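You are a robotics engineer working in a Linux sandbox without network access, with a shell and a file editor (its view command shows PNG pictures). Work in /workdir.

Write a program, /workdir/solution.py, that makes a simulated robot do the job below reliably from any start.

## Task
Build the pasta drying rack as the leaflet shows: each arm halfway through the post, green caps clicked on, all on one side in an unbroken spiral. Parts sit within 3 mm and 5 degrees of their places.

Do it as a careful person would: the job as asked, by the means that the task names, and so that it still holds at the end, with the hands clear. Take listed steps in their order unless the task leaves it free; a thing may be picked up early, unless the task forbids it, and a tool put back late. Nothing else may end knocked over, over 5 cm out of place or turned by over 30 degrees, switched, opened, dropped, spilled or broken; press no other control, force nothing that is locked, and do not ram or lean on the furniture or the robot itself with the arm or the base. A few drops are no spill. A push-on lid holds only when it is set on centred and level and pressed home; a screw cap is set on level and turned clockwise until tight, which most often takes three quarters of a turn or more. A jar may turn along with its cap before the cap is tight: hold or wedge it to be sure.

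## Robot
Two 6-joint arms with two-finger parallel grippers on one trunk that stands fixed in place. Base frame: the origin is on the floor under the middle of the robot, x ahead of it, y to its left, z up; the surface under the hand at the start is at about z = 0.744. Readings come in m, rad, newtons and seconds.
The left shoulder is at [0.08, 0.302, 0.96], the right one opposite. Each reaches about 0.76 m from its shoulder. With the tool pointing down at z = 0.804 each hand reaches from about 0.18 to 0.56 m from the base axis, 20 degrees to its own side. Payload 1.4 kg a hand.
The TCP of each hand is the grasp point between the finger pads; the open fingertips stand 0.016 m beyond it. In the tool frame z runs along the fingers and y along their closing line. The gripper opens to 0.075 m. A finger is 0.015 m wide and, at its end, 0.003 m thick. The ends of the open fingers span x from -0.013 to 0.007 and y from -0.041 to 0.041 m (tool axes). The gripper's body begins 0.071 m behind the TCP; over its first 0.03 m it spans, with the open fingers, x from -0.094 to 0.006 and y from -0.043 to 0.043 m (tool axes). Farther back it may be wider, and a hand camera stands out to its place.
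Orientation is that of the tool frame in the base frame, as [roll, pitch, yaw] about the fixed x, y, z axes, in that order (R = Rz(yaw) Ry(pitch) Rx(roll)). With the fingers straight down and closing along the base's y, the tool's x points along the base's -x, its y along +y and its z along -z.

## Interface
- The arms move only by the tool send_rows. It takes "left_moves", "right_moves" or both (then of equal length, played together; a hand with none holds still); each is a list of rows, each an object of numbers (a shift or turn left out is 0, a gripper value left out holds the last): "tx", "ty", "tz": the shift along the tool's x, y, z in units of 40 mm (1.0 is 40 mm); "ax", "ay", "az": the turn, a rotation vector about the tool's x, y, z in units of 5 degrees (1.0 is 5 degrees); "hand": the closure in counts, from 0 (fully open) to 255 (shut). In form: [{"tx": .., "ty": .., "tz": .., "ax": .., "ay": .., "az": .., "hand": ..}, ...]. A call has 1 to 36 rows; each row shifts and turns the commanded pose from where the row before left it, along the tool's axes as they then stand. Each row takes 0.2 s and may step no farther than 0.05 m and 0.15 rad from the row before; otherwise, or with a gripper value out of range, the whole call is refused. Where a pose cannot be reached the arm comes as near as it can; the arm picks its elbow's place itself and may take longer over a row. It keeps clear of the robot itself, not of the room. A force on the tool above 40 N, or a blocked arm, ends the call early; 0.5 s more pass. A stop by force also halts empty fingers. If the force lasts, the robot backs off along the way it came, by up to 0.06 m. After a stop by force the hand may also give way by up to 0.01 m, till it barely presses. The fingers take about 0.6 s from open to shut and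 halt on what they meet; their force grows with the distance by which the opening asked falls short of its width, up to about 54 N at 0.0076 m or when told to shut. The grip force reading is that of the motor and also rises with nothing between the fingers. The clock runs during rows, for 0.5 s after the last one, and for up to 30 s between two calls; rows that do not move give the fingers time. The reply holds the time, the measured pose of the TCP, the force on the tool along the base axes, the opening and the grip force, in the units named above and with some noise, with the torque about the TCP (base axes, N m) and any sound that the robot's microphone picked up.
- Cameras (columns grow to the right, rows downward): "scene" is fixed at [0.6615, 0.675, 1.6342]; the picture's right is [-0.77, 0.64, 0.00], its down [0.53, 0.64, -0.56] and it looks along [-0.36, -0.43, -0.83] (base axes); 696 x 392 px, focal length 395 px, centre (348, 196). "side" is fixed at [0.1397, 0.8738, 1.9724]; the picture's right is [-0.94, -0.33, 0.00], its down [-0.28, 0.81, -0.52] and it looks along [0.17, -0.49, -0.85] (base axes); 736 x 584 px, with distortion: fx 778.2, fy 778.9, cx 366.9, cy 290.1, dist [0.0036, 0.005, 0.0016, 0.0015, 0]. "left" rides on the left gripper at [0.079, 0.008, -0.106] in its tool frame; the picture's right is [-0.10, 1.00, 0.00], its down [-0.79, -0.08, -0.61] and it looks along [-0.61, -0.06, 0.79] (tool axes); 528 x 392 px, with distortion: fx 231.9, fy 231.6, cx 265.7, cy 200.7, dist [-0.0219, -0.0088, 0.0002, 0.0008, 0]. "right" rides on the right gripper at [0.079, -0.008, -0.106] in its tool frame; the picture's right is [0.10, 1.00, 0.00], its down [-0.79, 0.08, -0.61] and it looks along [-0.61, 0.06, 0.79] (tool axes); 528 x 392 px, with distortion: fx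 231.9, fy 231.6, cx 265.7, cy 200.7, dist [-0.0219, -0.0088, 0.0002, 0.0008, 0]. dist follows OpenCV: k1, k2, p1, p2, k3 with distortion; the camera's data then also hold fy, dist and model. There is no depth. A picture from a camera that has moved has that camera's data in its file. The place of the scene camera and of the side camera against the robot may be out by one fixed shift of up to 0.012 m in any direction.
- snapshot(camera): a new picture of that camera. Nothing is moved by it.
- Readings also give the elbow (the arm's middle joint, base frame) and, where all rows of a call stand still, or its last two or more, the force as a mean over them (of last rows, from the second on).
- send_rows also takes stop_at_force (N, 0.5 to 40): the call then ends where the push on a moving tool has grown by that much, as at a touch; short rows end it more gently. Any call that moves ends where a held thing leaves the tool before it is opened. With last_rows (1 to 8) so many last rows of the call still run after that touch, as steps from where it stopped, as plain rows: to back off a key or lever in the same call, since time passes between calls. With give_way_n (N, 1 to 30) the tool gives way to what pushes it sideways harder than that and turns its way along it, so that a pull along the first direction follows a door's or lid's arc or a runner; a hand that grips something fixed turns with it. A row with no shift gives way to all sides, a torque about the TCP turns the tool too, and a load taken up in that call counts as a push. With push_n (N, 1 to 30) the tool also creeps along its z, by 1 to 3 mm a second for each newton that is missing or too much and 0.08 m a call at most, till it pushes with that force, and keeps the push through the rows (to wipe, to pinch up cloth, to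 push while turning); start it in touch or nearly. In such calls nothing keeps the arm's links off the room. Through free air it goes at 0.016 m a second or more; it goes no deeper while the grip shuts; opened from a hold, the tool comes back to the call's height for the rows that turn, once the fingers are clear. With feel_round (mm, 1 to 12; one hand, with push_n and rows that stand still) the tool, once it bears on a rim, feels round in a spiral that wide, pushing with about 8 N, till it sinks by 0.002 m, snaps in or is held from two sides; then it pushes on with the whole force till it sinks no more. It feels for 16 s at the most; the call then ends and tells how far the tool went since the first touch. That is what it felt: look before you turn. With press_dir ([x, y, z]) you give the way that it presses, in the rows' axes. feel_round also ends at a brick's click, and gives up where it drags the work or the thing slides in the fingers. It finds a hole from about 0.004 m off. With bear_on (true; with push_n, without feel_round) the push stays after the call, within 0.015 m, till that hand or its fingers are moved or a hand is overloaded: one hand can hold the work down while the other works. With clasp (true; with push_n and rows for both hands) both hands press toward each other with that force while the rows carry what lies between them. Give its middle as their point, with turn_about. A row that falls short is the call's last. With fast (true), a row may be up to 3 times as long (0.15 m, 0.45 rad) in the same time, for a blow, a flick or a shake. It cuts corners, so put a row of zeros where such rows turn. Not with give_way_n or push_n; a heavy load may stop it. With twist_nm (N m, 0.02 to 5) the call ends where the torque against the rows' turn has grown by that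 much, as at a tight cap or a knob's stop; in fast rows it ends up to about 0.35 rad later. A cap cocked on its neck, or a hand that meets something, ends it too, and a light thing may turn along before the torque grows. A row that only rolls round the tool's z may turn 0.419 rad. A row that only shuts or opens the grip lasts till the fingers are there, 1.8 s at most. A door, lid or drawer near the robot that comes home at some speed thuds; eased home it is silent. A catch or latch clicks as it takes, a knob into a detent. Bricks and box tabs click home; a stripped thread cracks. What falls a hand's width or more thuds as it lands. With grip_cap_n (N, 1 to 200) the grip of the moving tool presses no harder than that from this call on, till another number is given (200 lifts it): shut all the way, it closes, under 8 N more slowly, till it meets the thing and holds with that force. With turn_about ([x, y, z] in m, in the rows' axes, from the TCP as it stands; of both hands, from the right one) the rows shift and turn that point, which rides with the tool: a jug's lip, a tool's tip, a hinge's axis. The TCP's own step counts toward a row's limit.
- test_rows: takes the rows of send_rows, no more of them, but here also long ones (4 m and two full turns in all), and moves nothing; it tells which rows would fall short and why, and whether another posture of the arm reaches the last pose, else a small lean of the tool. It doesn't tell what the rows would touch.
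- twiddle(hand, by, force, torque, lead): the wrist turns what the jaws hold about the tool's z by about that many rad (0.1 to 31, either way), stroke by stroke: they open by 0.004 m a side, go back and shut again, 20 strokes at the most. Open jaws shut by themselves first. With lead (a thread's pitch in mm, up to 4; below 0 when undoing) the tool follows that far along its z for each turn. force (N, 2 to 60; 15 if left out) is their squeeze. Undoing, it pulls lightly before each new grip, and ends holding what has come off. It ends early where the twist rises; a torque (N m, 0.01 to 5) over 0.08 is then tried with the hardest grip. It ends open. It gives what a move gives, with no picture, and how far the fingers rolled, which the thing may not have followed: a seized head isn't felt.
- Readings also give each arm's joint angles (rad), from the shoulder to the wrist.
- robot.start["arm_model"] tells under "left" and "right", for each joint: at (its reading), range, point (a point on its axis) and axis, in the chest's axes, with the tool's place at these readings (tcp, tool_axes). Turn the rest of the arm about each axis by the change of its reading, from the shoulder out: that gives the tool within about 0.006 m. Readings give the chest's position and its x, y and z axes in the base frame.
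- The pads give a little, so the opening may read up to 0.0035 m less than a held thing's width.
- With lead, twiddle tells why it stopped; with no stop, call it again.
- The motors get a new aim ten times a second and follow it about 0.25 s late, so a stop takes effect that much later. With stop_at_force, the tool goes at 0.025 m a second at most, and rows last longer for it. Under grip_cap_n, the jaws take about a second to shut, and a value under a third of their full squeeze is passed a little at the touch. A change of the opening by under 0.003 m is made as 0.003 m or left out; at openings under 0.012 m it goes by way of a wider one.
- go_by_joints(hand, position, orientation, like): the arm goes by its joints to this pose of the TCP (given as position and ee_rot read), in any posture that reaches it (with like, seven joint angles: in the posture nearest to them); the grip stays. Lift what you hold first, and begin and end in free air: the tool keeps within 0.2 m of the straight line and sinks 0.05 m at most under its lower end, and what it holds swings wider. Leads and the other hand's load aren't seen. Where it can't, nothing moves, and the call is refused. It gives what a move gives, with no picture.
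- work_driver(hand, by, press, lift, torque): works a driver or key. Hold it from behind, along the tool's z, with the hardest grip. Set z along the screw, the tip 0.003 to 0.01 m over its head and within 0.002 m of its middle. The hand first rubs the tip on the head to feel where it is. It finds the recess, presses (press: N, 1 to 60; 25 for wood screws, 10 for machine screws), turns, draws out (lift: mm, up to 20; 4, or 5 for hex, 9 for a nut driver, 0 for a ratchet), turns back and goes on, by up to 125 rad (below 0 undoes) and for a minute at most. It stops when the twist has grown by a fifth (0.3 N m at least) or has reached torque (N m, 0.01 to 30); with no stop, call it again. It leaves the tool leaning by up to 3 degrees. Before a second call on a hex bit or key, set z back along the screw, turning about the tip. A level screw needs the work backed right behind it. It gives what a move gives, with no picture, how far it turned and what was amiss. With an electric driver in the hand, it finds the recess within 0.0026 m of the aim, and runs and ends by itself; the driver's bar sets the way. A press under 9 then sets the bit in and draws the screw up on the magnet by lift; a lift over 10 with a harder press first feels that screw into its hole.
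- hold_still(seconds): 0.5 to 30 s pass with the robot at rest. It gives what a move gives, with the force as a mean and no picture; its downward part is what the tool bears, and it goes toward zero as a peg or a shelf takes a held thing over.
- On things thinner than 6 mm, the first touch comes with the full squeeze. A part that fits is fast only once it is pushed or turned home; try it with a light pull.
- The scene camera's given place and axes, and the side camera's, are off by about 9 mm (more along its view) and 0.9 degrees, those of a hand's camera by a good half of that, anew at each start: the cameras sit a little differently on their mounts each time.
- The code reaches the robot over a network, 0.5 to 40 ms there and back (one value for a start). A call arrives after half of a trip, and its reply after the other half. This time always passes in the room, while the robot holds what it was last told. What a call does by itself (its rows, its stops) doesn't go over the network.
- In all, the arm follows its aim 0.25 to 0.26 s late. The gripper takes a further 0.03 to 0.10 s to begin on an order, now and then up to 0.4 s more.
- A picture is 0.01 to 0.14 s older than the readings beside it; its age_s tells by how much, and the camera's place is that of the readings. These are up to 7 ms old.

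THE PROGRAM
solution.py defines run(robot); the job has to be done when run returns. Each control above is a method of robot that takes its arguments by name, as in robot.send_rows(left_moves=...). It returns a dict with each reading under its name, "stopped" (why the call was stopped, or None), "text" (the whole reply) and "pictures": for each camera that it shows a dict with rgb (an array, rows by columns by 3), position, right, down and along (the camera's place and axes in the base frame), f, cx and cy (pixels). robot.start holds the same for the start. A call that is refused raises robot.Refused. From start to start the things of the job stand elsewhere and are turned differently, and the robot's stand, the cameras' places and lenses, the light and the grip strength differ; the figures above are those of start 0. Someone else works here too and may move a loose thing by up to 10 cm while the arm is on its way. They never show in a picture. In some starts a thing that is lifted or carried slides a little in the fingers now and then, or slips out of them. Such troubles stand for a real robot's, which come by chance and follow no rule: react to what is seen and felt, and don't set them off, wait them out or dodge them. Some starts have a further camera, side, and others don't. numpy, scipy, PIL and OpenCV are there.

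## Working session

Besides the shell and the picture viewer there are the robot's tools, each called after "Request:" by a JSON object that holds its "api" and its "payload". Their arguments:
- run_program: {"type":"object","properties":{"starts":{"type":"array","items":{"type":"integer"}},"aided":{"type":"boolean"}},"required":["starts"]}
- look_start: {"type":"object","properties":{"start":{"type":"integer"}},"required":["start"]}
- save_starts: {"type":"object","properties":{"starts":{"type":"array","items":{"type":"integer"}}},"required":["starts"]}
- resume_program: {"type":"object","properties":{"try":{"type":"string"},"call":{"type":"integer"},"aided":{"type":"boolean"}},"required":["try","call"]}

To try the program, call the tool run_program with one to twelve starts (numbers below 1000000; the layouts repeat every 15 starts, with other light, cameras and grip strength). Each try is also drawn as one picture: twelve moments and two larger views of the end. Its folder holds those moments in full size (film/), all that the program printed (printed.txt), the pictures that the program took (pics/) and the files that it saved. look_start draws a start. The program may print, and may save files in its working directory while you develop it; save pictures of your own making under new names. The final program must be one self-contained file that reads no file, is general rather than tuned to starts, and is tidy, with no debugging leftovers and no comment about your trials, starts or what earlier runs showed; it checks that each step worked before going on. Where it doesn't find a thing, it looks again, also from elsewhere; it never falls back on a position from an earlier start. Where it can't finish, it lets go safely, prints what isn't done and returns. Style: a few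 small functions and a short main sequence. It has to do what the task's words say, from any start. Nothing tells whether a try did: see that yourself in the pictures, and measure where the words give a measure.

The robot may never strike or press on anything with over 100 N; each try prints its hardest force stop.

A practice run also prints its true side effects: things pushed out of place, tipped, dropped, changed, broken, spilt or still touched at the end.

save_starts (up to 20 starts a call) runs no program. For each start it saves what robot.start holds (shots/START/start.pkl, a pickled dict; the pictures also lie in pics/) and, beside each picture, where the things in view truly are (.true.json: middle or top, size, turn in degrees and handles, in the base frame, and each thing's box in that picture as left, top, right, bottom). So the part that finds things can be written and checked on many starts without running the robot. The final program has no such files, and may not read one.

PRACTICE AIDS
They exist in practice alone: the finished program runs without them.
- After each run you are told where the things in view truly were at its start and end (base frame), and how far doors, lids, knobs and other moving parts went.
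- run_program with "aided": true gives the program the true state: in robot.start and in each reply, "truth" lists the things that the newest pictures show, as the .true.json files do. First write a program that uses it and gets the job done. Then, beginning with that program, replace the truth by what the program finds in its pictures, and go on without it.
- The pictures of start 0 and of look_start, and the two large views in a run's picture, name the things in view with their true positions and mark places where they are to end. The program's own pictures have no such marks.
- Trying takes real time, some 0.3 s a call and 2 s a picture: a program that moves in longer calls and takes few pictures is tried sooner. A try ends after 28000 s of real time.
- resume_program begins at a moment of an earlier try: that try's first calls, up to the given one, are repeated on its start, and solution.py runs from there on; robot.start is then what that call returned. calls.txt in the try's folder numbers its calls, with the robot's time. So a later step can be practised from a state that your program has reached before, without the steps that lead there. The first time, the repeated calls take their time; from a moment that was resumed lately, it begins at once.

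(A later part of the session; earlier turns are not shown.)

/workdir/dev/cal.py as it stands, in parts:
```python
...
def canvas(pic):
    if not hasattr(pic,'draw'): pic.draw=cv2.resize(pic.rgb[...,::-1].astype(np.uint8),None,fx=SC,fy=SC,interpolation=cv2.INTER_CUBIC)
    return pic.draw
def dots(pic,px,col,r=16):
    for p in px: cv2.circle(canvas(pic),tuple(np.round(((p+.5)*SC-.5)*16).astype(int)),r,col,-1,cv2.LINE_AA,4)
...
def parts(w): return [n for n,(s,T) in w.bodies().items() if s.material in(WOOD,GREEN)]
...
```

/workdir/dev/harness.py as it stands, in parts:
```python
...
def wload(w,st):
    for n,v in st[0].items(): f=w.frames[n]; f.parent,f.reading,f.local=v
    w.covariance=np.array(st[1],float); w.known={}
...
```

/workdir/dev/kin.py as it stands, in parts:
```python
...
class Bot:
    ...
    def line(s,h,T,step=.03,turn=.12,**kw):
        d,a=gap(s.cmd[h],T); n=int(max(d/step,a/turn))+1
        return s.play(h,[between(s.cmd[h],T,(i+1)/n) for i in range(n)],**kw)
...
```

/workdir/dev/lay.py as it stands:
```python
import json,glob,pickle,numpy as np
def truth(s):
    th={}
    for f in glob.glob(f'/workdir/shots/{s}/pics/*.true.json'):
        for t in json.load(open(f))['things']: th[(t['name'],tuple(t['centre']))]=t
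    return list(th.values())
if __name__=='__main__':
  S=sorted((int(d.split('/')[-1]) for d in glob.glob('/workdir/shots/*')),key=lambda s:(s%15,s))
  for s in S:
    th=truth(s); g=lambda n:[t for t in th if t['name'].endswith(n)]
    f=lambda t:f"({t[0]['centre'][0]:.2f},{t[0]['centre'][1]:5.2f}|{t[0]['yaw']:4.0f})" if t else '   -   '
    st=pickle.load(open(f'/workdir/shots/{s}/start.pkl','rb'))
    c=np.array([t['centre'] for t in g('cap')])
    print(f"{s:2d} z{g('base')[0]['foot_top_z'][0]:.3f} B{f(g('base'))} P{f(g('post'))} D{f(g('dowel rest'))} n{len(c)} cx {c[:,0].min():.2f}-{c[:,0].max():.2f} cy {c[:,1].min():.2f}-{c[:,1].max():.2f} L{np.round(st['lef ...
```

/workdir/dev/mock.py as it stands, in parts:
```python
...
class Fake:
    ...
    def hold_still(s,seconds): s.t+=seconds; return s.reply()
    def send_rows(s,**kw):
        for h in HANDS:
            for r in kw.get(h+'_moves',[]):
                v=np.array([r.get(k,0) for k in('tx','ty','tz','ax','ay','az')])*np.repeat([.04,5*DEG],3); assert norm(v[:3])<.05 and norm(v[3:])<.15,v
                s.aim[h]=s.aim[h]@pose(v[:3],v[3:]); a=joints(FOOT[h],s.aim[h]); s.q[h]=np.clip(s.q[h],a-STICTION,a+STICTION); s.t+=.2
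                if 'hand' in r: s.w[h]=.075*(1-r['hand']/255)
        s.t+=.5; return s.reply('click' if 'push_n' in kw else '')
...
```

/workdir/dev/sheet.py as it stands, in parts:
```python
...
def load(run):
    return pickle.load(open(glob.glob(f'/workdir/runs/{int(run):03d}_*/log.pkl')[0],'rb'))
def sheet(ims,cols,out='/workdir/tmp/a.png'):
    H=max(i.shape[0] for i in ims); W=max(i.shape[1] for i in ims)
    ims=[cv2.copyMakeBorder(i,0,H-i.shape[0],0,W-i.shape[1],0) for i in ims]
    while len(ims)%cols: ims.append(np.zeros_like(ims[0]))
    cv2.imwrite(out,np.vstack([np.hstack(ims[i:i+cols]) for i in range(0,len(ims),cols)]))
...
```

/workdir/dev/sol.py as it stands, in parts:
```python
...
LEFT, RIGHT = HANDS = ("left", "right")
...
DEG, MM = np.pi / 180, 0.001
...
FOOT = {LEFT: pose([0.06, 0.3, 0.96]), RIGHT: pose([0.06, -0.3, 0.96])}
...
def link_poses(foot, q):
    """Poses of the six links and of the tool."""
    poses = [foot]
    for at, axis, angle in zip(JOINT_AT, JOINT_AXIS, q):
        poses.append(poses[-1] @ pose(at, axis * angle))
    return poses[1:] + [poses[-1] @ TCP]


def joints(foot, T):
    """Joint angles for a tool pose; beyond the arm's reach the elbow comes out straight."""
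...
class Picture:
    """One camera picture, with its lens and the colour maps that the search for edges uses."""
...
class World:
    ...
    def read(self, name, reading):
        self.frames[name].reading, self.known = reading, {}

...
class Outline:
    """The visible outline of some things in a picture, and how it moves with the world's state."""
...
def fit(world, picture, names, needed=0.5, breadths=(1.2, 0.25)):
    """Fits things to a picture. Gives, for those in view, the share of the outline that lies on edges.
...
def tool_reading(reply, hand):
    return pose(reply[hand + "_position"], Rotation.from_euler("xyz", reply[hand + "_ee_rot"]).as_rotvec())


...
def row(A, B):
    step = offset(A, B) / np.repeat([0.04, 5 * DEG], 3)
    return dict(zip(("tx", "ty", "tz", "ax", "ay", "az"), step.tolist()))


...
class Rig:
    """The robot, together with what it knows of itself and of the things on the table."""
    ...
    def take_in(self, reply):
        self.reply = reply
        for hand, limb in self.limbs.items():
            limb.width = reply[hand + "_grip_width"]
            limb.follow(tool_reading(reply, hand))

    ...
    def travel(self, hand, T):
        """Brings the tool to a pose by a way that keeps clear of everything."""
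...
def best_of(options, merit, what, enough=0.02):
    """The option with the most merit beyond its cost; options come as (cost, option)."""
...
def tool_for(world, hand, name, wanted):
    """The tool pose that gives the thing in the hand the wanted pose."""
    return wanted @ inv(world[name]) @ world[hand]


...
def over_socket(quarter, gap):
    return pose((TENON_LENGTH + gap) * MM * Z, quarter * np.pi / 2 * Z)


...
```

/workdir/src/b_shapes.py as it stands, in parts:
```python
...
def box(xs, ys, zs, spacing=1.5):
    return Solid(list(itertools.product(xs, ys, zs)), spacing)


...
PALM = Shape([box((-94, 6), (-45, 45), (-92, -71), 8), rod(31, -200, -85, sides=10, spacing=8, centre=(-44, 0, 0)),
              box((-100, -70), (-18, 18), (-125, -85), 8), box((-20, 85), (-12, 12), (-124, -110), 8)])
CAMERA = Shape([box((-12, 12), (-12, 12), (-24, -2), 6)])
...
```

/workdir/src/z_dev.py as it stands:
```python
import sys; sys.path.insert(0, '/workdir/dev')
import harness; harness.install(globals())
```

```bash
cd /workdir && cat dev/harness.py dev/mock.py dev/cal.py dev/sheet.py dev/build.py; ls runs runs/011_start32
```

```text
"""dev logging for real runs: out.txt, shots.pkl (pictures+world before fit), ck_*.pkl checkpoints; cfg.py chooses steps/resume"""
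import pickle,sys,os,time,traceback,numpy as np,cv2,copy,runpy
def install(G):
    G=G['run'].__globals__; globals().update({k:v for k,v in G.items() if k[:2]!='__'})
    G['run']=lambda robot:run_dev(G,robot)
def short(n): return ''.join(w[0] if not w[-1].isdigit() else w for w in n.split())
def wstate(w): return {n:(f.parent,f.reading,f.local) for n,f in w.frames.items()},w.covariance.copy()
def wload(w,st):
    for n,v in st[0].items(): f=w.frames[n]; f.parent,f.reading,f.local=v
    w.covariance=np.array(st[1],float); w.known={}
class Spy:
    def __init__(s,robot): s.r=robot; s.start=robot.start; s.n=0; s.truth=robot.start.get('truth'); s.Refused=robot.Refused; s.t=0
    def __getattr__(s,name):
        def call(**kw):
            r=getattr(s.r,name)(**kw); s.n+=1; s.truth=r.get('truth') or s.truth; s.t=r.get('time_s',s.t)
            if name=='snapshot': s.pic=r['pictures'][kw['camera']]; return r
            h=kw.get('hand') or ('left' if 'left_moves' in kw else 'right'); rows=kw.get(h+'_moves',[])
            ex=[l for l in r['text'].split('\n') if l and not l.startswith(('left_','right_','time_s','chest','left joints','right joints'))]
            print(f"    #{s.n} t{s.t:.0f} {name[:4]} {h[0]} n{len(rows)}",*[k for k in kw if k[-5:]!='moves' and name=='send_rows'],np.array(r[h+'_position'])*1e3,'F',r[h+'_ft_force'],'w',r[h+'_grip_width'],*(['!!',ex] if ex else []),*(['STOP',r['stopped']] if r['stopped'] else []))
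            return r
        return call
def errors(w,th,names):
    out=[]
    for n in names:
        T=[t for t in th or [] if t['name'].endswith(n.split()[0])]
        if not T: continue
        c=apply(w[n],w.frames[n].shape.centre); t=min(T,key=lambda t:norm(c-t['centre']))
        if norm(c-t['centre'])<.04 or n in('base','post'): out.append(f"{short(n)}{np.round((c-t['centre'])/MM).astype(int).tolist()}".replace(' ','')+(f"y{t['yaw']:.0f}t{t['tilt']:.0f}" if n in('base','post') else ''))
    return ' '.join(out)
def run_dev(G,robot):
    np.set_printoptions(precision=3,suppress=True,linewidth=200)
    cfg=runpy.run_path('/workdir/dev/cfg.py'); out=sys.stdout; sys.stdout=open('out.txt','w',buffering=1)
    spy=Spy(robot); S=int(os.getcwd().split('start')[-1].split('_')[0]); first=0; cur=[0]; t0=time.time()
    if cfg.get('RESUME'):
        d=os.path.dirname(cfg['RESUME']); st=pickle.load(open(cfg['RESUME'],'rb')); spy.start=pickle.load(open(d+'/start.pkl','rb'))
    pickle.dump(dict(spy.start),open('start.pkl','wb'))
    rig=Rig(spy); shots=open('shots.pkl','wb'); G['LOG']=print
    if cfg.get('RESUME'):
        wload(rig.world,st['world']); rig.__dict__.update(st['rig']); rig.terrain.__dict__.update(st['terrain']); first=st['step']; spy.n=st['n']
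        for h in HANDS: rig.limbs[h].__dict__.update(st[h])
    def checkpoint(rig,tag):
        st=dict(world=wstate(rig.world),rig={k:v for k,v in rig.__dict__.items() if k not in('robot','world','terrain','limbs')},terrain=rig.terrain.__dict__,step=cur[0],n=spy.n)
        for h in HANDS: st[h]={k:v for k,v in rig.limbs[h].__dict__.items() if k!='world'}
        st['rig']['reply']=dict(rig.reply); pickle.dump(st,open(f'ck_{spy.n}_{tag}.pkl','wb'))
    G['CHECKPOINT']=checkpoint; pic0=Rig.picture; fit0=G['fit']; depth=[0]
    def picture(self,camera):
        p=pic0(self,camera); a,b=wstate(self.world); pickle.dump(dict(n=spy.n,cam=camera,pic=spy.pic,world=(a,b.astype(np.float32)),truth=spy.truth),shots); shots.flush(); return p
    def fit(w,p,names,*a,**k):
        depth[0]+=1
        try: sh=fit0(w,p,names,*a,**k)
        finally: depth[0]-=1
        if w is rig.world and not depth[0]:
            key=[n for n in sh if w.frames[n].parent in HANDS or n in('base','post')]
            print(f'   see#{spy.n}',p.camera[:5],' '.join(f'{short(n)}:{v*100:.0f}' for n,v in sh.items()),'|',errors(w,spy.truth,key))
        return sh
    Rig.picture=picture; G['fit']=fit
    try:
        if 'experiment' in cfg: cfg['experiment'](G,rig,spy,S); return
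        for i,(step,*args) in list(enumerate(STEPS))[first:cfg.get('LAST')]:
            cur[0]=i; print(f'STEP {i} {step.__name__} {args} call {spy.n} t {spy.t:.0f} real {time.time()-t0:.0f}'); checkpoint(rig,f'step{i}')
            step(rig,*args)
        cur[0]+=1; checkpoint(rig,'end'); print('END',file=out)
    except Exception as e:
        traceback.print_exc(file=sys.stdout); print('FAILED step',cur[0],repr(e)[:150],file=out)
"""kinematics-only dry run of the planning on saved starts: python3 mock.py "[starts]" [v]"""
from cal import *
import cal,types,traceback,harness,os
from lay import truth
sol.TRACE=lambda *a:0
class Fake:
    Refused=RuntimeError
    def __init__(s,st):
        s.start=st; s.aim={h:tool_reading(st,h) for h in HANDS}; s.q={h:joints(FOOT[h],s.aim[h]) for h in HANDS}; s.w=dict.fromkeys(HANDS,.075); s.t=0; s.n=0
    def reply(s,text=''):
        r=dict(stopped=None,text=text,time_s=s.t); s.n+=1
        for h in HANDS:
            T=link_poses(FOOT[h],s.q[h])[-1]; r[h+'_position']=T[:3,3]; r[h+'_ee_rot']=Rotation.from_matrix(T[:3,:3]).as_euler('xyz'); r[h+'_grip_width']=s.w[h]; r[h+'_joint angles']=s.q[h]; r[h+'_ft_force']=[0,0,0]
        return r
    def go_by_joints(s,hand,position,orientation,**k): s.aim[hand]=link_poses(FOOT[hand],s.q[hand])[-1]; return s.reply()
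    def hold_still(s,seconds): s.t+=seconds; return s.reply()
    def send_rows(s,**kw):
        for h in HANDS:
            for r in kw.get(h+'_moves',[]):
                v=np.array([r.get(k,0) for k in('tx','ty','tz','ax','ay','az')])*np.repeat([.04,5*DEG],3); assert norm(v[:3])<.05 and norm(v[3:])<.15,v
                s.aim[h]=s.aim[h]@pose(v[:3],v[3:]); a=joints(FOOT[h],s.aim[h]); s.q[h]=np.clip(s.q[h],a-STICTION,a+STICTION); s.t+=.2
                if 'hand' in r: s.w[h]=.075*(1-r['hand']/255)
        s.t+=.5; return s.reply('click' if 'push_n' in kw else '')
def make(s):
    st=pickle.load(open(f'/workdir/shots/{s}/start.pkl','rb')); rig=Rig(Fake(st)); w=rig.world; f=f'/workdir/tmp/mock{s}.pkl'
    if not os.path.exists(f):
        for c in ["scene","side","left","right"]*2: study(rig,Picture(c,st['pictures'][c],rig.casts[c]),AS_LAID_OUT)
        for t in truth(s):
            if t['name']=='drying rack post' and missing(w,['post']): w.put('post','table',pose([*t['centre'][:2],0],(t['yaw']+90)*DEG*Z)@lying_post(33,[90])[0])
            if t['name']=='arm end cap' and min(norm(w[c][:3,3]-t['centre']) for c in CAPS)>.025: w.put(missing(w,CAPS)[0],'table',pose([*t['centre'][:2],.011]))
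        rig.terrain.add(w,Picture('scene',st['pictures']['scene'],rig.casts['scene']))
        pickle.dump((harness.wstate(w),rig.terrain.__dict__),open(f,'wb'))
    a,rig.terrain.__dict__=pickle.load(open(f,'rb')); harness.wload(w,a); return rig
def see(rig,camera,names=None):
    rig.robot.t+=.5; w=rig.world; names=names or w.parts(); o=Outline(w,Picture(camera,rig.robot.start['pictures'][camera]),names)
    w.covariance*=.3; return {n for i,n in enumerate(names) if (o.owners==i).sum()>=6}
def shut(rig,hand,name,th): rig.robot.w[hand]=th*MM; rig.take_in(rig.robot.reply())
send0=Rig.send
def send(rig,hand,rows,**o):
    if 'push_n' in o:
        d=np.array(o['press_dir'])*(.033 if rig.world.frames['post'].parent==hand else .017); rig.glide(hand,rig.world[hand]@pose(d))
    return send0(rig,hand,rows,**o)
if __name__=='__main__':
  for s in eval(sys.argv[1]):
    t=time.time(); rig=make(s); Rig.see=see; Rig.send=send; sol.shut_on=shut; L=[]
    sol.survey=lambda rig,*a,**k:[park(rig,h) for h in HANDS]
    sol.LOG=lambda *a:L.append(a) if 'settle' not in a[0] and 'find' not in a[0] else 0
    try:
        for i,(step,*args) in enumerate(sol.STEPS): L.append(('STEP',i,round(rig.robot.t),round(time.time()-t))); step(rig,*args)
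        res='OK'
    except Setback as e: res=f'step {i} {e} @'+'>'.join(f.name for f in traceback.extract_tb(e.__traceback__)[1:])
    if len(sys.argv)>2: print(' '.join(('\n' if a[0]=='STEP' else '')+' '.join(map(str,a)) for a in L))
    print(s,res,'t',round(rig.robot.t),'calls',rig.robot.n,'cpu',round(time.time()-t),[np.round(np.hstack(a[1:]),3) for a in L if a[0]=='spot'],flush=True)
import os; os.environ['OPENBLAS_NUM_THREADS']='1'
import sys,time,pickle; sys.path.insert(0,'/workdir/dev')
import sol
from sol import *
from sheet import load,sheet
np.set_printoptions(precision=2,suppress=True,linewidth=170)
SC=3; VERB=True
def canvas(pic):
    if not hasattr(pic,'draw'): pic.draw=cv2.resize(pic.rgb[...,::-1].astype(np.uint8),None,fx=SC,fy=SC,interpolation=cv2.INTER_CUBIC)
    return pic.draw
def dots(pic,px,col,r=16):
    for p in px: cv2.circle(canvas(pic),tuple(np.round(((p+.5)*SC-.5)*16).astype(int)),r,col,-1,cv2.LINE_AA,4)
def short(n): return ''.join(w[0] if not w[-1].isdigit() else w for w in n.split())
def trace(w,pic,names,o,miss,shares):
    dots(pic,o.pixels[abs(miss)<1.2],(0,255,0)); dots(pic,o.pixels[abs(miss)>=1.2],(0,0,255))
    if VERB: print('  ',pic.camera[:5],' '.join(f'{short(n)}:{s*100:.0f}' for n,s in shares.items()))
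sol.TRACE=trace
def setup(start,th):
    w=World(); limbs={}
    for h in HANDS: limbs[h]=Limb(w,h,tool_reading(start,h),Picture(h,start['pictures'][h]).given_pose); limbs[h].open_to(.075)
    for c in('scene','side'): w.put(c+' camera',None,Picture(c,start['pictures'][c]).given_pose,spread(10,.7))
    n={'arm':0,'cap':0}
    for t in th:
        k=t['name'].split()[-1]; T=pose(t['centre'],t['yaw']*DEG*Z)
        if k=='base': w.put('base',None,T@pose(.018*Z),spread(.3,(0,0,.3)),BASE)
        if k=='post': w.put('post',None,T@pose(turn=-np.pi/2*X)@pose(-(POST_TOP-TENON_LENGTH)/2*MM*Z),spread(1,(.3,.3,2)),POST)
        if k=='arm': w.put(f'arm {n[k]}',None,T@pose(turn=-np.pi/2*X)@pose((ARM_END-ARM_TIP)/2*MM*Z),spread(.4,(.2,.3,0)),ARM); n[k]+=1
        if k=='cap': w.put(f'cap {n[k]}',None,T,spread(.3,0),CAP); n[k]+=1
    return w,limbs
def parts(w): return [n for n,(s,T) in w.bodies().items() if s.material in(WOOD,GREEN)]
def sequence(log,start,idx,th,need=.55,w=None):
    w,limbs=w or setup(start,th); pics={}
    for i in idx:
        e=log[i]
        for h in HANDS: limbs[h].follow(tool_reading(e['r'],h),True); limbs[h].open_to(e['r'][h+'_grip_width'])
        p=pics[i]=Picture(e['cam'],e['pic']); p.i=i
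        if e['cam'] in HANDS: limbs[e['cam']].follow(p.given_pose@inv(limbs[e['cam']].mount))
        p.shares=fit(w,p,parts(w),need); p.__dict__.pop('edge_distance',0)
        p.T=w[p.camera]; p.bodies=w.bodies()
    return w,limbs,pics
def data(s):
    log=pickle.load(open(f'/workdir/runs/005_start{s}/log.pkl','rb')); start=pickle.load(open(f'/workdir/runs/005_start{s}/start.pkl','rb'))
    th={(t['name'],tuple(t['centre'])):t for e in log for t in e['truth']}
    return log,start,list(th.values())
import sys,pickle,cv2,numpy as np,glob
def load(run):
    return pickle.load(open(glob.glob(f'/workdir/runs/{int(run):03d}_*/log.pkl')[0],'rb'))
def sheet(ims,cols,out='/workdir/tmp/a.png'):
    H=max(i.shape[0] for i in ims); W=max(i.shape[1] for i in ims)
    ims=[cv2.copyMakeBorder(i,0,H-i.shape[0],0,W-i.shape[1],0) for i in ims]
    while len(ims)%cols: ims.append(np.zeros_like(ims[0]))
    cv2.imwrite(out,np.vstack([np.hstack(ims[i:i+cols]) for i in range(0,len(ims),cols)]))
if __name__=='__main__':
    log=load(sys.argv[1]); idx=eval(sys.argv[2]); cols=int(sys.argv[3]); sc=float(sys.argv[4]); crop=eval(sys.argv[5]) if len(sys.argv)>5 else None
    ims=[]
    for i in idx:
        if i>=len(log): continue
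        e=log[i]; im=e['pic']['rgb'][...,::-1].copy()
        if e['cam'] in('side','scene'): im=cv2.resize(im,None,fx=min(528/im.shape[1],392/im.shape[0]),fy=min(528/im.shape[1],392/im.shape[0]),interpolation=cv2.INTER_AREA)
        if crop: im=im[crop[1]:crop[3],crop[0]:crop[2]]
        im=cv2.resize(im,None,fx=sc,fy=sc,interpolation=cv2.INTER_CUBIC if sc>1 else cv2.INTER_AREA)
        cv2.putText(im,f"{i} {e['cam']} {e['tag']}",(3,14),0,.5,(0,255,255),1); ims.append(im)
    sheet(ims,cols); print(len(log))
import glob,sys
final='final' in sys.argv
F=sorted(glob.glob('/workdir/src/*.py'))
lib='\n\n'.join(open(f).read() for f in F if 'dev' not in f.split('/')[-1])
open('/workdir/dev/sol.py','w').write(lib)
if final: open('/workdir/solution.py','w').write(''.join(l for l in lib.splitlines(True) if '# DEV' not in l))
elif 'lib' not in sys.argv: open('/workdir/solution.py','w').write("import os; os.environ['OPENBLAS_NUM_THREADS']='1'; "+lib+open('/workdir/src/z_dev.py').read())
runs:
002_start0
003_start0
004_start0
004_start10
005_start12
005_start13
005_start15
005_start2
005_start4
005_start5
006_start0
011_start1
011_start3
011_start32
011_start35

runs/011_start32:
calls.txt
ck_0_step0.pkl
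ck_21_step1.pkl
ck_33_step2.pkl
ck_61_post_lined.pkl
film
film.png
out.txt
pics
printed.txt
shots.pkl
solution.py
start.pkl
```

```bash
cd /workdir && sed -n '/STEP 1/,$p' runs/011_start32/out.txt | cut -c1-330 | grep -v '^  File\|^    [a-z]\|\^\^' 
```

```text
STEP 1 take_post [] call 21 t 26 real 42
  best take the post (14, 0)
    #22 t27 send l n2 [ 475.6  375.5 1079.5] F [0.7, -0.6, 1.3] w 0.068
    #23 t30 send l n10 [460.  198.2 816.1] F [-1.5, 0.5, 0.3] w 0.068
   see#24 left  b:93 p:99 c0:100 c1:88 c5:100 a0:83 | b[3,0,-1]y1t0 p[4,3,-1]y-86t90
    #25 t32 send l n5 [455.7 197.6 792.2] F [-3.2, 1.2, 1.0] w 0.068
   see#26 left  b:94 p:97 c1:100 c2:75 | b[3,0,-1]y1t0 p[4,3,-1]y-86t90
    #27 t33 send l n5 [455.4 197.3 768.9] F [0.1, -0.2, 1.4] w 0.068
   settle left 1.14
    #28 t34 send l n2 [456.8 197.4 767.8] F [-2.1, 1.0, 0.1] w 0.068
   settle left 1.08
    #29 t35 send l n2 [456.1 197.7 767.4] F [2.7, -0.7, -0.4] w 0.068
   settle left 1.53
    #30 t36 send l n2 [455.3 198.  767.5] F [-0.5, -0.6, 0.2] w 0.068
   settle left 1.92
    #31 t37 send l n2 [456.4 197.4 769.4] F [-0.5, -0.5, -0.3] w 0.068
   settle left 0.58
    #32 t38 send l n2 [456.9 197.3 769.8] F [1.8, 0.0, -0.1] w 0.0372
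    #33 t40 send l n6 [458.8 197.7 813.4] F [-1.8, 0.0, -2.2] w 0.0372
STEP 2 seat_post [] call 33 t 40 real 59
  best seat the post (37, 0)
    #34 t46 send l n27 [470.9  -8.7 957.2] F [1.9, -1.5, -2.0] w 0.0372
    #35 t52 send r n17 [ 426.5 -143.6  884. ] F [0.9, -1.3, 2.0] w 0.075
   see#36 right b:89 p:66 | b[3,0,-1]y1t0 p[3,0,0]y-90t3
   settle left 13.37
    #37 t53 send l n4 [468.8 -10.  951.4] F [-0.7, 1.5, -0.8] w 0.0372
   settle left 13.25
    #38 t54 send l n2 [468.7 -13.2 954.6] F [1.0, 0.4, -2.1] w 0.0372
   settle left 6.27
    #39 t55 send l n2 [470.2 -12.  955.8] F [-0.4, 0.7, -2.6] w 0.0372
   settle left 4.91
    #40 t56 send l n2 [470.8 -13.1 960.2] F [-0.6, 1.7, -2.6] w 0.0372
   settle left 1.97
    #41 t57 send l n2 [470.1 -11.8 955.8] F [1.7, -2.2, -3.1] w 0.0372
   settle left 6.69
    #42 t58 send l n2 [468.8 -10.6 952.1] F [0.3, -0.9, 0.2] w 0.0372
   settle left 10.41
    #43 t59 send l n2 [469.2 -10.3 953.7] F [-0.9, 0.7, -2.7] w 0.0372
    #44 t61 send r n5 [473.7 -88.8 854.5] F [-4.5, -0.1, -0.9] w 0.075
   see#45 right b:93 p:71 | b[3,0,-2]y1t0 p[3,0,-1]y-90t1
   settle left 5.93
    #46 t62 send l n2 [468.6 -12.4 951.2] F [-1.1, 1.6, -0.8] w 0.0372
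   settle left 7.48
    #47 t63 send l n2 [469.4 -11.4 951.4] F [-1.5, 2.4, 0.1] w 0.0372
   settle left 6.81
    #48 t64 send l n2 [470.2 -12.4 952.5] F [-0.1, -0.4, -2.6] w 0.0372
   settle left 4.19
    #49 t65 send l n2 [470.2 -12.8 953.9] F [-0.8, -0.3, -2.2] w 0.0372
   settle left 2.02
    #50 t66 send l n2 [469.5 -11.7 951.8] F [0.2, 0.1, -2.0] w 0.0372
   settle left 6.53
    #51 t67 send l n2 [469.5 -11.8 952.8] F [-0.4, 0.0, -0.5] w 0.0372
   settle left 5.29
    #52 t68 send l n2 [469.7 -11.8 953.3] F [0.5, -0.2, -3.0] w 0.0372
    #53 t69 send r n1 [475.9 -90.7 853.7] F [-0.7, 0.4, 0.0] w 0.075
   see#54 right b:92 p:66 | b[3,0,-2]y1t0 p[3,0,0]y-89t1
   settle left 4.21
    #55 t71 send l n2 [470.2 -13.4 950.7] F [-0.8, 1.7, -0.5] w 0.0372
   settle left 2.4
    #56 t72 send l n2 [470.6 -13.4 951.9] F [0.7, 0.3, -1.6] w 0.0372
   settle left 1.03
    #57 t72 send l n2 [470.4 -13.2 950.6] F [1.5, -1.5, -0.2] w 0.0372
   settle left 2.54
    #58 t73 send l n2 [469.6 -13.3 950.8] F [0.2, -0.6, -1.1] w 0.0372
   settle left 2.65
    #59 t74 send l n2 [470.3 -12.6 950.9] F [0.2, -0.7, -3.0] w 0.0372
   settle left 2.44
    #60 t75 send l n2 [470.8 -11.5 951.7] F [1.4, -1.8, -3.3] w 0.0372
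   settle left 3.11
    #61 t76 send l n2 [470.6 -12.6 949.6] F [-0.4, 1.8, 0.8] w 0.0372
    #62 t96 send l n3 push_n feel_round press_dir [471.7 -15.9 922.1] F [-1.9, 1.2, 9.9] w 0.0372 !! ['the left tool went since the first touch: [0.0005, 0.0007, -0.0002]']
   see#63 right b:94 p:29 | b[3,0,-2]y2t0 p[6,-3,-3]y-87t1
post miss [ -4.109 -14.418   3.183  -5.332   1.797   2.341]
Traceback (most recent call last):
<run_path>.Setback: the post did not go home
```

```bash
cd /workdir && sed -n '/STEP 1/,$p' runs/011_start35/out.txt | cut -c1-430 | grep -v '^  File\|^    [a-z]\|\^\^\|settle\| n2 ' ; echo; sed -n '/STEP 1/,$p' runs/011_start3/out.txt | cut -c1-430 | grep -v '^  File\|^    [a-z]\|\^\^\|settle\| n2 '
```

```text
STEP 1 take_post [] call 21 t 28 real 44
  best take the post (14, 0)
    #23 t31 send l n10 [429.6 272.1 809.6] F [2.4, 0.4, 1.0] w 0.068
   see#24 left  b:100 p:99 c0:100 c1:100 c2:100 | b[4,-1,0]y15t0 p[5,2,0]y-93t90
    #25 t33 send l n5 [427.7 272.6 786.9] F [0.0, 0.1, 2.3] w 0.068
   see#26 left  b:98 p:90 c1:95 c2:100 | b[4,-1,0]y15t0 p[5,2,0]y-93t90
    #27 t35 send l n5 [424.9 271.8 762.4] F [0.0, 0.2, 0.7] w 0.068
    #30 t39 send l n6 [428.1 273.7 807. ] F [3.8, -0.6, -2.6] w 0.0368
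STEP 2 seat_post [] call 30 t 39 real 58
  best seat the post (40, 0)
    #31 t45 send l n26 [512.   49.2 952.4] F [3.9, -0.3, -2.5] w 0.0368
    #32 t50 send r n17 [486.  -17.6 859.1] F [0.5, -0.9, 1.9] w 0.0752
   see#33 right b:91 p:71 | b[4,-1,0]y15t0 p[3,-5,-1]y-165t4
    #34 t51 send l n4 [510.8  48.4 948.8] F [3.0, -1.7, -4.7] w 0.0368
    #41 t60 send r n11 [421.2  89.3 828.8] F [-2.6, -2.7, 2.1] w 0.0752
   see#42 right b:61 p:87 | b[4,-2,2]y15t0 p[3,-5,1]y-165t2
    #43 t62 send l n3 [512.2  52.7 948.4] F [-4.1, 0.8, -1.0] w 0.0368
    #50 t74 send r n20 [443.6  -2.5 821.5] F [-5.3, -0.7, -0.9] w 0.0752
   see#51 right b:65 p:91 | b[4,-2,2]y15t0 p[3,-5,1]y-164t1
    #59 t87 send l n3 push_n feel_round press_dir [524.8  51.6 946. ] F [-2.7, -0.4, 8.0] w 0.0368 !! ['the left tool went since the first touch: [0.0085, 0.004, 0.0003]']
   see#60 right b:70 p:44 | b[4,-2,2]y15t0 p[5,-7,-2]y-169t1
post miss [ 14.198 -10.551  27.016  -3.08   -1.821  -3.677]
Traceback (most recent call last):
<run_path>.Setback: the post did not go home

STEP 1 take_post [] call 21 t 28 real 47
  best take the post (14, 0)
    #23 t32 send l n10 [431.1 219.4 813.7] F [2.1, 0.5, 0.5] w 0.068
   see#24 left  b:94 p:97 c0:100 c2:87 c3:100 c5:97 a0:50 | b[2,-1,-1]y-67t0 p[2,1,-1]y-104t90
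    #25 t34 send l n5 [426.3 220.1 790.9] F [1.8, -0.3, 1.2] w 0.068
   see#26 left  b:92 p:88 c0:100 c2:97 c3:100 c5:98 | b[2,-1,0]y-67t0 p[2,1,0]y-104t90
    #27 t35 send l n5 [423.3 223.2 766.3] F [-1.6, 0.7, 1.0] w 0.068
    #33 t42 send l n6 [426.4 223.2 812.5] F [-1.2, 0.9, -2.7] w 0.037
STEP 2 seat_post [] call 33 t 42 real 64
  best seat the post (40, 0)
    #34 t47 send l n19 [485.6  -2.3 956.6] F [3.3, -0.1, -1.7] w 0.0367
    #35 t52 send r n17 [448.  -70.7 855.9] F [4.6, -0.1, 0.3] w 0.075
   see#36 right  | 
Traceback (most recent call last):
<run_path>.Setback: post and base are not where they should be
```

```bash
cd /workdir && cat > dev/view.py <<'EOF'
"""python3 view.py RUN "[call numbers]" cols scale [fit|raw|pre] [crop]: overlays of the program's pictures -> tmp/a.png"""
from cal import *
import cal,harness,glob
def shots(run):
    d=glob.glob(f'/workdir/runs/{run}')[0]; f=open(d+'/shots.pkl','rb'); out={}
    while True:
        try: e=pickle.load(f); out[e['n']]=e
        except Exception: break
    return pickle.load(open(d+'/start.pkl','rb')),out
class Dummy:
    def __init__(s,st): s.start=st
def rig_at(st,e):
    rig=Rig(Dummy(st)); harness.wload(rig.world,e['world']); return rig,Picture(e['cam'],e['pic'],rig.casts[e['cam']])
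if __name__=='__main__':
    ims=[]; mode=sys.argv[5] if len(sys.argv)>5 else 'fit'; sc=float(sys.argv[4]); crop=eval(sys.argv[6]) if len(sys.argv)>6 else None
    for run,idx in zip(sys.argv[1].split(','),sys.argv[2].split(';')):
      st,S=shots(run)
      for n in eval(idx):
        rig,p=rig_at(st,S[n]); w=rig.world
        if mode=='pre': dots(p,Outline(w,p,w.parts()).pixels,(0,255,255))
        if mode=='fit': fit(w,p,[k for k in w.parts()],0.0)
        im=canvas(p)
        if crop: im=im[crop[1]*3:crop[3]*3,crop[0]*3:crop[2]*3]
        im=cv2.resize(im,None,fx=sc/3,fy=sc/3,interpolation=cv2.INTER_AREA); cv2.putText(im,f'{run[-8:]} #{n} {S[n]["cam"]}',(3,14),0,.5,(0,255,255),1); ims.append(im)
    sheet(ims,int(sys.argv[3]))
EOF
cd dev && python3 build.py lib && python3 view.py 011_start32,011_start35,011_start3 "[36,45,63];[42,51];[36]" 3 1.2 fit; head -c 1500 ../runs/011_start32/calls.txt; sed -n 38,40p ../runs/011_start32/calls.txt | cut -c1-600
```

```text
   right b:88 p:66 c0:100 c2:100 c3:100
   right b:93 p:70 c3:100 c4:67
   right b:92 p:29 c3:100 c4:88
   right b:48 p:86 c1:93 c2:100
   right b:65 p:91
1 0.8 s go_by_joints
2 2.6 s send_rows
3 3.3 s go_by_joints
4 5.0 s send_rows
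5 5.0 s snapshot
6 8.6 s snapshot
7 10.2 s snapshot
8 10.6 s snapshot
9 12.4 s send_rows
10 12.5 s snapshot
11 14.3 s send_rows
12 14.3 s snapshot
13 16.6 s send_rows
14 16.6 s snapshot
15 18.9 s send_rows
16 18.9 s snapshot
17 21.5 s send_rows
18 21.5 s snapshot
19 23.9 s send_rows
20 23.9 s snapshot
21 26.1 s send_rows
22 27.2 s send_rows
23 29.8 s send_rows
24 29.8 s snapshot
25 31.6 s send_rows
26 31.6 s snapshot
27 33.4 s send_rows
28 34.3 s send_rows
29 35.2 s send_rows
30 36.1 s send_rows
31 37.0 s send_rows
32 38.3 s send_rows
33 40.1 s send_rows
34 46.5 s send_rows
35 51.5 s send_rows
36 51.5 s snapshot
37 53.1 s send_rows
38 54.0 s send_rows
39 54.9 s send_rows
40 55.9 s send_rows
41 56.8 s send_rows
42 57.7 s send_rows
43 58.6 s send_rows
44 61.2 s send_rows
45 61.2 s snapshot
46 62.3 s send_rows
47 63.2 s send_rows
48 64.2 s send_rows
49 65.1 s send_rows
50 66.0 s send_rows
51 66.9 s send_rows
52 67.8 s send_rows
53 69.4 s send_rows
54 69.4 s snapshot
55 70.6 s send_rows
56 71.5 s send_rows
57 72.4 s send_rows
58 73.3 s send_rows
59 74.2 s send_rows
60 75.2 s send_rows
61 76.1 s send_rows
62 95.6 s send_rows
63 95.6 s snapshot
38 54.0 s send_rows
39 54.9 s send_rows
40 55.9 s send_rows
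```

View /workdir/tmp/a.png

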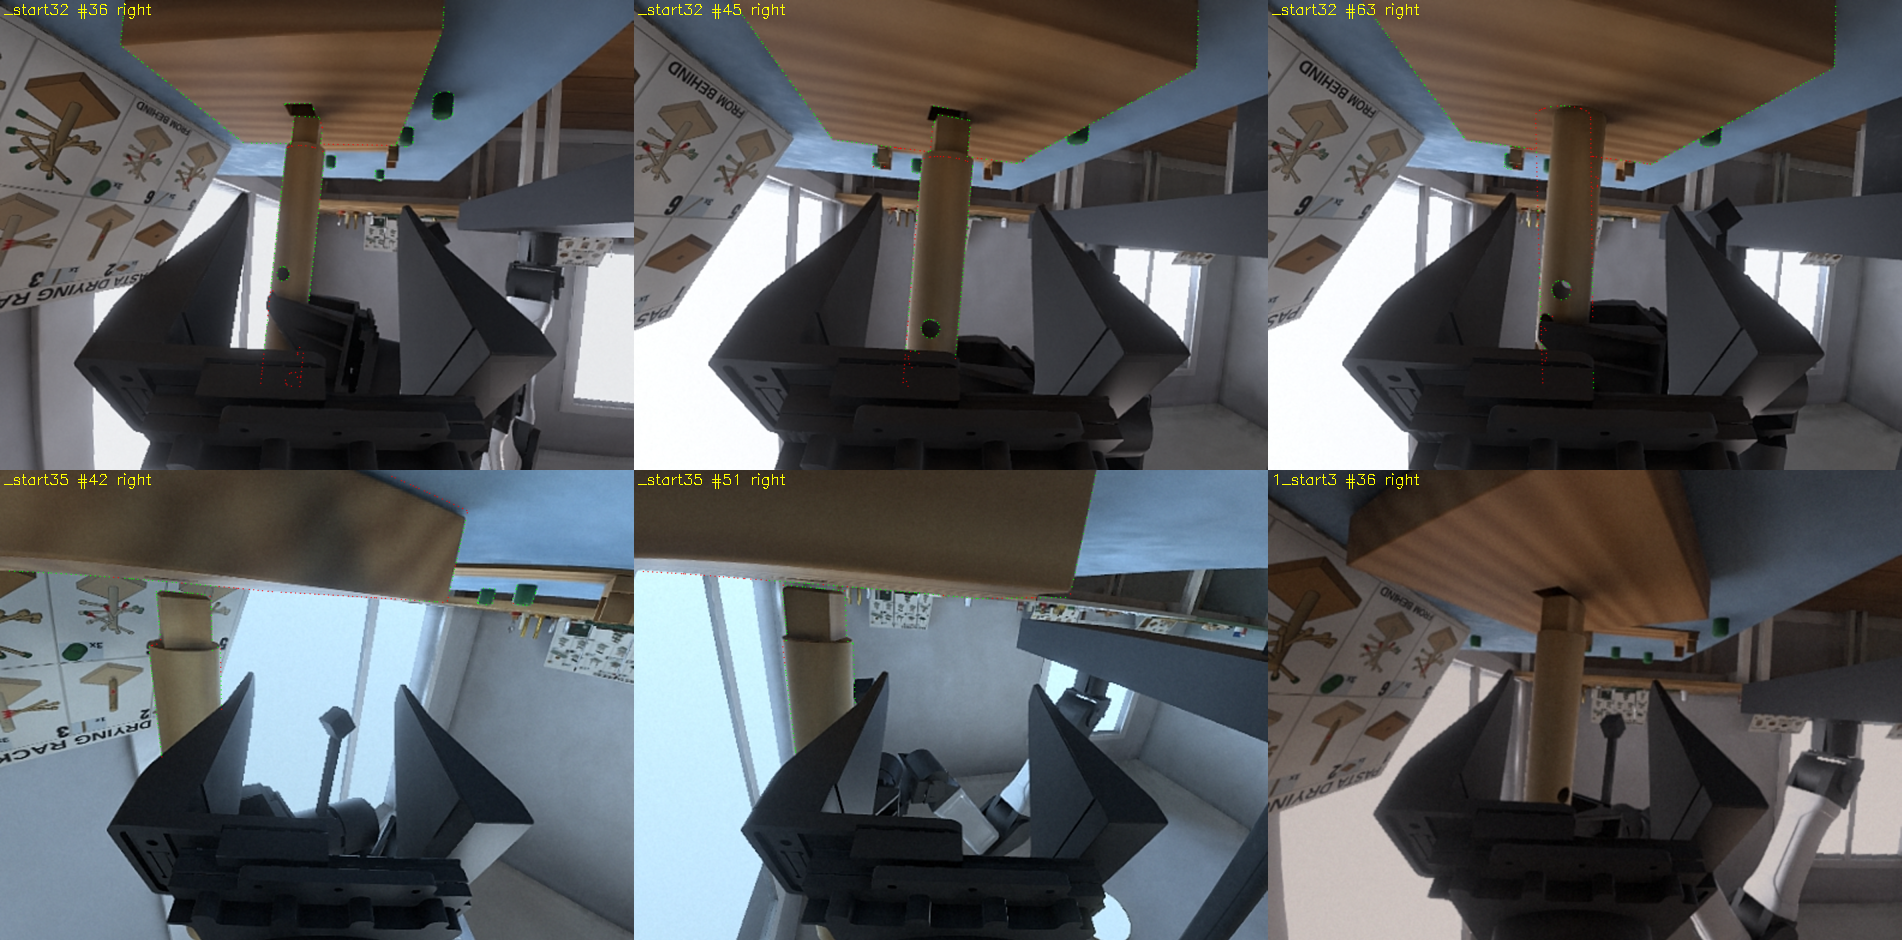

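```bash
cd /workdir && python3 - <<'EOF'
import re
p='dev/harness.py'; s=open(p).read()
s=s.replace("""            if name=='snapshot': s.pic""","""            if name!='snapshot' and hasattr(s,'rig'): pickle.dump(dict(n=s.n,name=name,kw=kw,r={k:v for k,v in r.items() if k!='pictures'},aim={h:l.aim for h,l in s.rig.limbs.items()}),s.calls); s.calls.flush()
            if name=='snapshot': s.pic""")
s=s.replace("rig=Rig(spy); shots=","rig=spy.rig=Rig(spy); spy.calls=open('calls.pkl','wb'); shots=")
open(p,'w').write(s)
p='src/b_shapes.py'; s=open(p).read()
s=s.replace("box((-20, 85), (-12, 12), (-124, -110), 8)","box((-20, 66), (-12, 12), (-124, -110), 8)")
open(p,'w').write(s)
EOF
cat > dev/cfg.py <<'EOF'
RESUME='/workdir/runs/011_start32/ck_33_step2.pkl'
def experiment(G,rig,spy,S):
    globals().update({k:v for k,v in G.items() if k[:2]!='__'}); w=rig.world
    quarter = best_of([(0, quarter) for quarter in range(4)], functools.partial(seating_merit, rig, w), "seat the post", 1)
    rig.travel(LEFT, tool_for(w, LEFT, "post", w["base"] @ over_socket(quarter, 60)))
    def both(d,n=2):
        rows={}
        for h,l in rig.limbs.items():
            T=link_poses(FOOT[h],joints(FOOT[h],l.aim)+d)[-1]; rows[h+'_moves']=[row(l.aim,T)]+[{}]*(n-1); l.aim=T
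        rig.take_in(spy.send_rows(**rows))
    sg=np.array([1,1,-1,1,1,1])*DEG
    for s in [1]*10+[-1]*20+[1]*20: both(.1*s*sg)
    for i in range(3): rig.take_in(spy.hold_still(seconds=2))
    for s in [-1]*4+[1]*4+[-1]*4: both(.5*s*sg); rig.take_in(spy.hold_still(seconds=.5))
    for s in [1]*8+[-1]*8: both(.2*s*sg,1)
    for i in range(3): rig.take_in(spy.hold_still(seconds=5))
EOF
python3 dev/build.py
```

```text
(no output)
```

Request:
{"api": "resume_program", "payload": {"try": "011_start32", "call": 33, "aided": true}}

```text
start 32: the program ran to its end; ended at 150 s after 97 calls; force stops 0; side effects: rack post is still touched; picture: runs/012_start32/film.png
truly, at the start (base frame, m): drying rack base middle [0.47, -0.011, 0.754], turned 1.0 degrees; drying rack post middle [0.429, 0.196, 0.769], turned -86.0 degrees; drying rack arm middle [0.505, -0.178, 0.756], turned -81.0 degrees; drying rack arm middle [0.513, -0.222, 0.756], turned -81.0 degrees; drying rack arm middle [0.52, -0.266, 0.756], turned -81.0 degrees; drying rack arm middle [0.527, -0.311, 0.756], turned -81.0 degrees; drying rack arm middle [0.535, -0.355, 0.756], turned -81.0 degrees; drying rack arm middle [0.542, -0.399, 0.756], turned -81.0 degrees; arm end cap middle [0.361, 0.371, 0.747], turned -79.0 degrees; arm end cap middle [0.53, 0.271, 0.747], turned -48.0 degrees; arm end cap middle [0.33, 0.032, 0.747], turned -4.0 degrees; arm end cap middle [0.465, 0.273, 0.747], turned -153.0 degrees; arm end cap middle [0.501, 0.133, 0.747], turned 119.0 degrees; arm end cap middle [0.35, 0.125, 0.747], turned 39.0 degrees; brass grinder nut middle [0.477, -0.593, 0.745], turned -86.0 degrees; white burr ring middle [0.403, -0.693, 0.745], turned -86.0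 degrees
truly, at the end (base frame, m): drying rack base middle [0.47, -0.011, 0.754], turned 1.0 degrees; drying rack post middle [0.462, -0.015, 0.964], turned -91.0 degrees; drying rack arm middle [0.505, -0.178, 0.756], turned -81.0 degrees; drying rack arm middle [0.513, -0.222, 0.756], turned -81.0 degrees; drying rack arm middle [0.52, -0.266, 0.756], turned -81.0 degrees; drying rack arm middle [0.527, -0.311, 0.756], turned -81.0 degrees; drying rack arm middle [0.535, -0.355, 0.756], turned -81.0 degrees; drying rack arm middle [0.542, -0.399, 0.756], turned -81.0 degrees; arm end cap middle [0.361, 0.371, 0.747], turned -79.0 degrees; arm end cap middle [0.53, 0.271, 0.747], turned -48.0 degrees; arm end cap middle [0.33, 0.032, 0.747], turned -4.0 degrees; arm end cap middle [0.465, 0.273, 0.747], turned -153.0 degrees; arm end cap middle [0.501, 0.133, 0.747], turned 119.0 degrees; arm end cap middle [0.35, 0.125, 0.747], turned 39.0 degrees; post rest middle [0.438, 0.197, 0.753], turned -86.0 degrees; drying rack leaflet middle [0.754, 0.015, 0.869], turned -86.0 degrees
```

```bash
cd /workdir/dev && cat > calls.py <<'EOF'
from cal import *
def calls(run):
    f=open(f'/workdir/runs/{run}/calls.pkl','rb'); out=[]
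    while True:
        try: out.append(pickle.load(f))
        except Exception: return out
EOF
cat > t11.py <<'EOF'
from calls import *
C=calls('012_start32')
try:
    import matplotlib; print('mpl')
except Exception as e: print(e)
ims=[]
for h in HANDS:
    A=np.array([joints(FOOT[h],c['aim'][h]) for c in C])/DEG; Q=np.array([joints(FOOT[h],tool_reading(c['r'],h)) for c in C])/DEG
    print(h,Q[0],np.array(C[0]['r'][h+'_joint angles'])/DEG)
    for j in range(6):
        im=np.full((300,600,3),255,np.uint8); m=(A[:,j].mean()+Q[:,j].mean())/2
        for k in range(-4,5): cv2.line(im,(0,150+k*35),(600,150+k*35),(220,220,220))
        for D,col in((A,(255,0,0)),(Q,(0,0,255))):
            P=np.c_[np.arange(len(D))*6,150-(D[:,j]-m)*70].astype(np.int32); cv2.polylines(im,[P],False,col); [cv2.circle(im,tuple(p),1,col) for p in P]
        cv2.putText(im,f'{h} {j}',(5,15),0,.5,0); ims.append(im)
sheet(ims,3)
EOF
python3 t11.py
```

```text
No module named 'matplotlib'
left [-51.25  21.38  24.61 -33.91  51.29  -8.02] [ 51.22  21.31   0.   114.59 -33.69 141.18   8.08]
right [-19.88  -9.68   4.29  82.21  -0.06  -0.86] [-19.82  -9.68   0.    94.31  82.22  90.18  -0.8 ]
```

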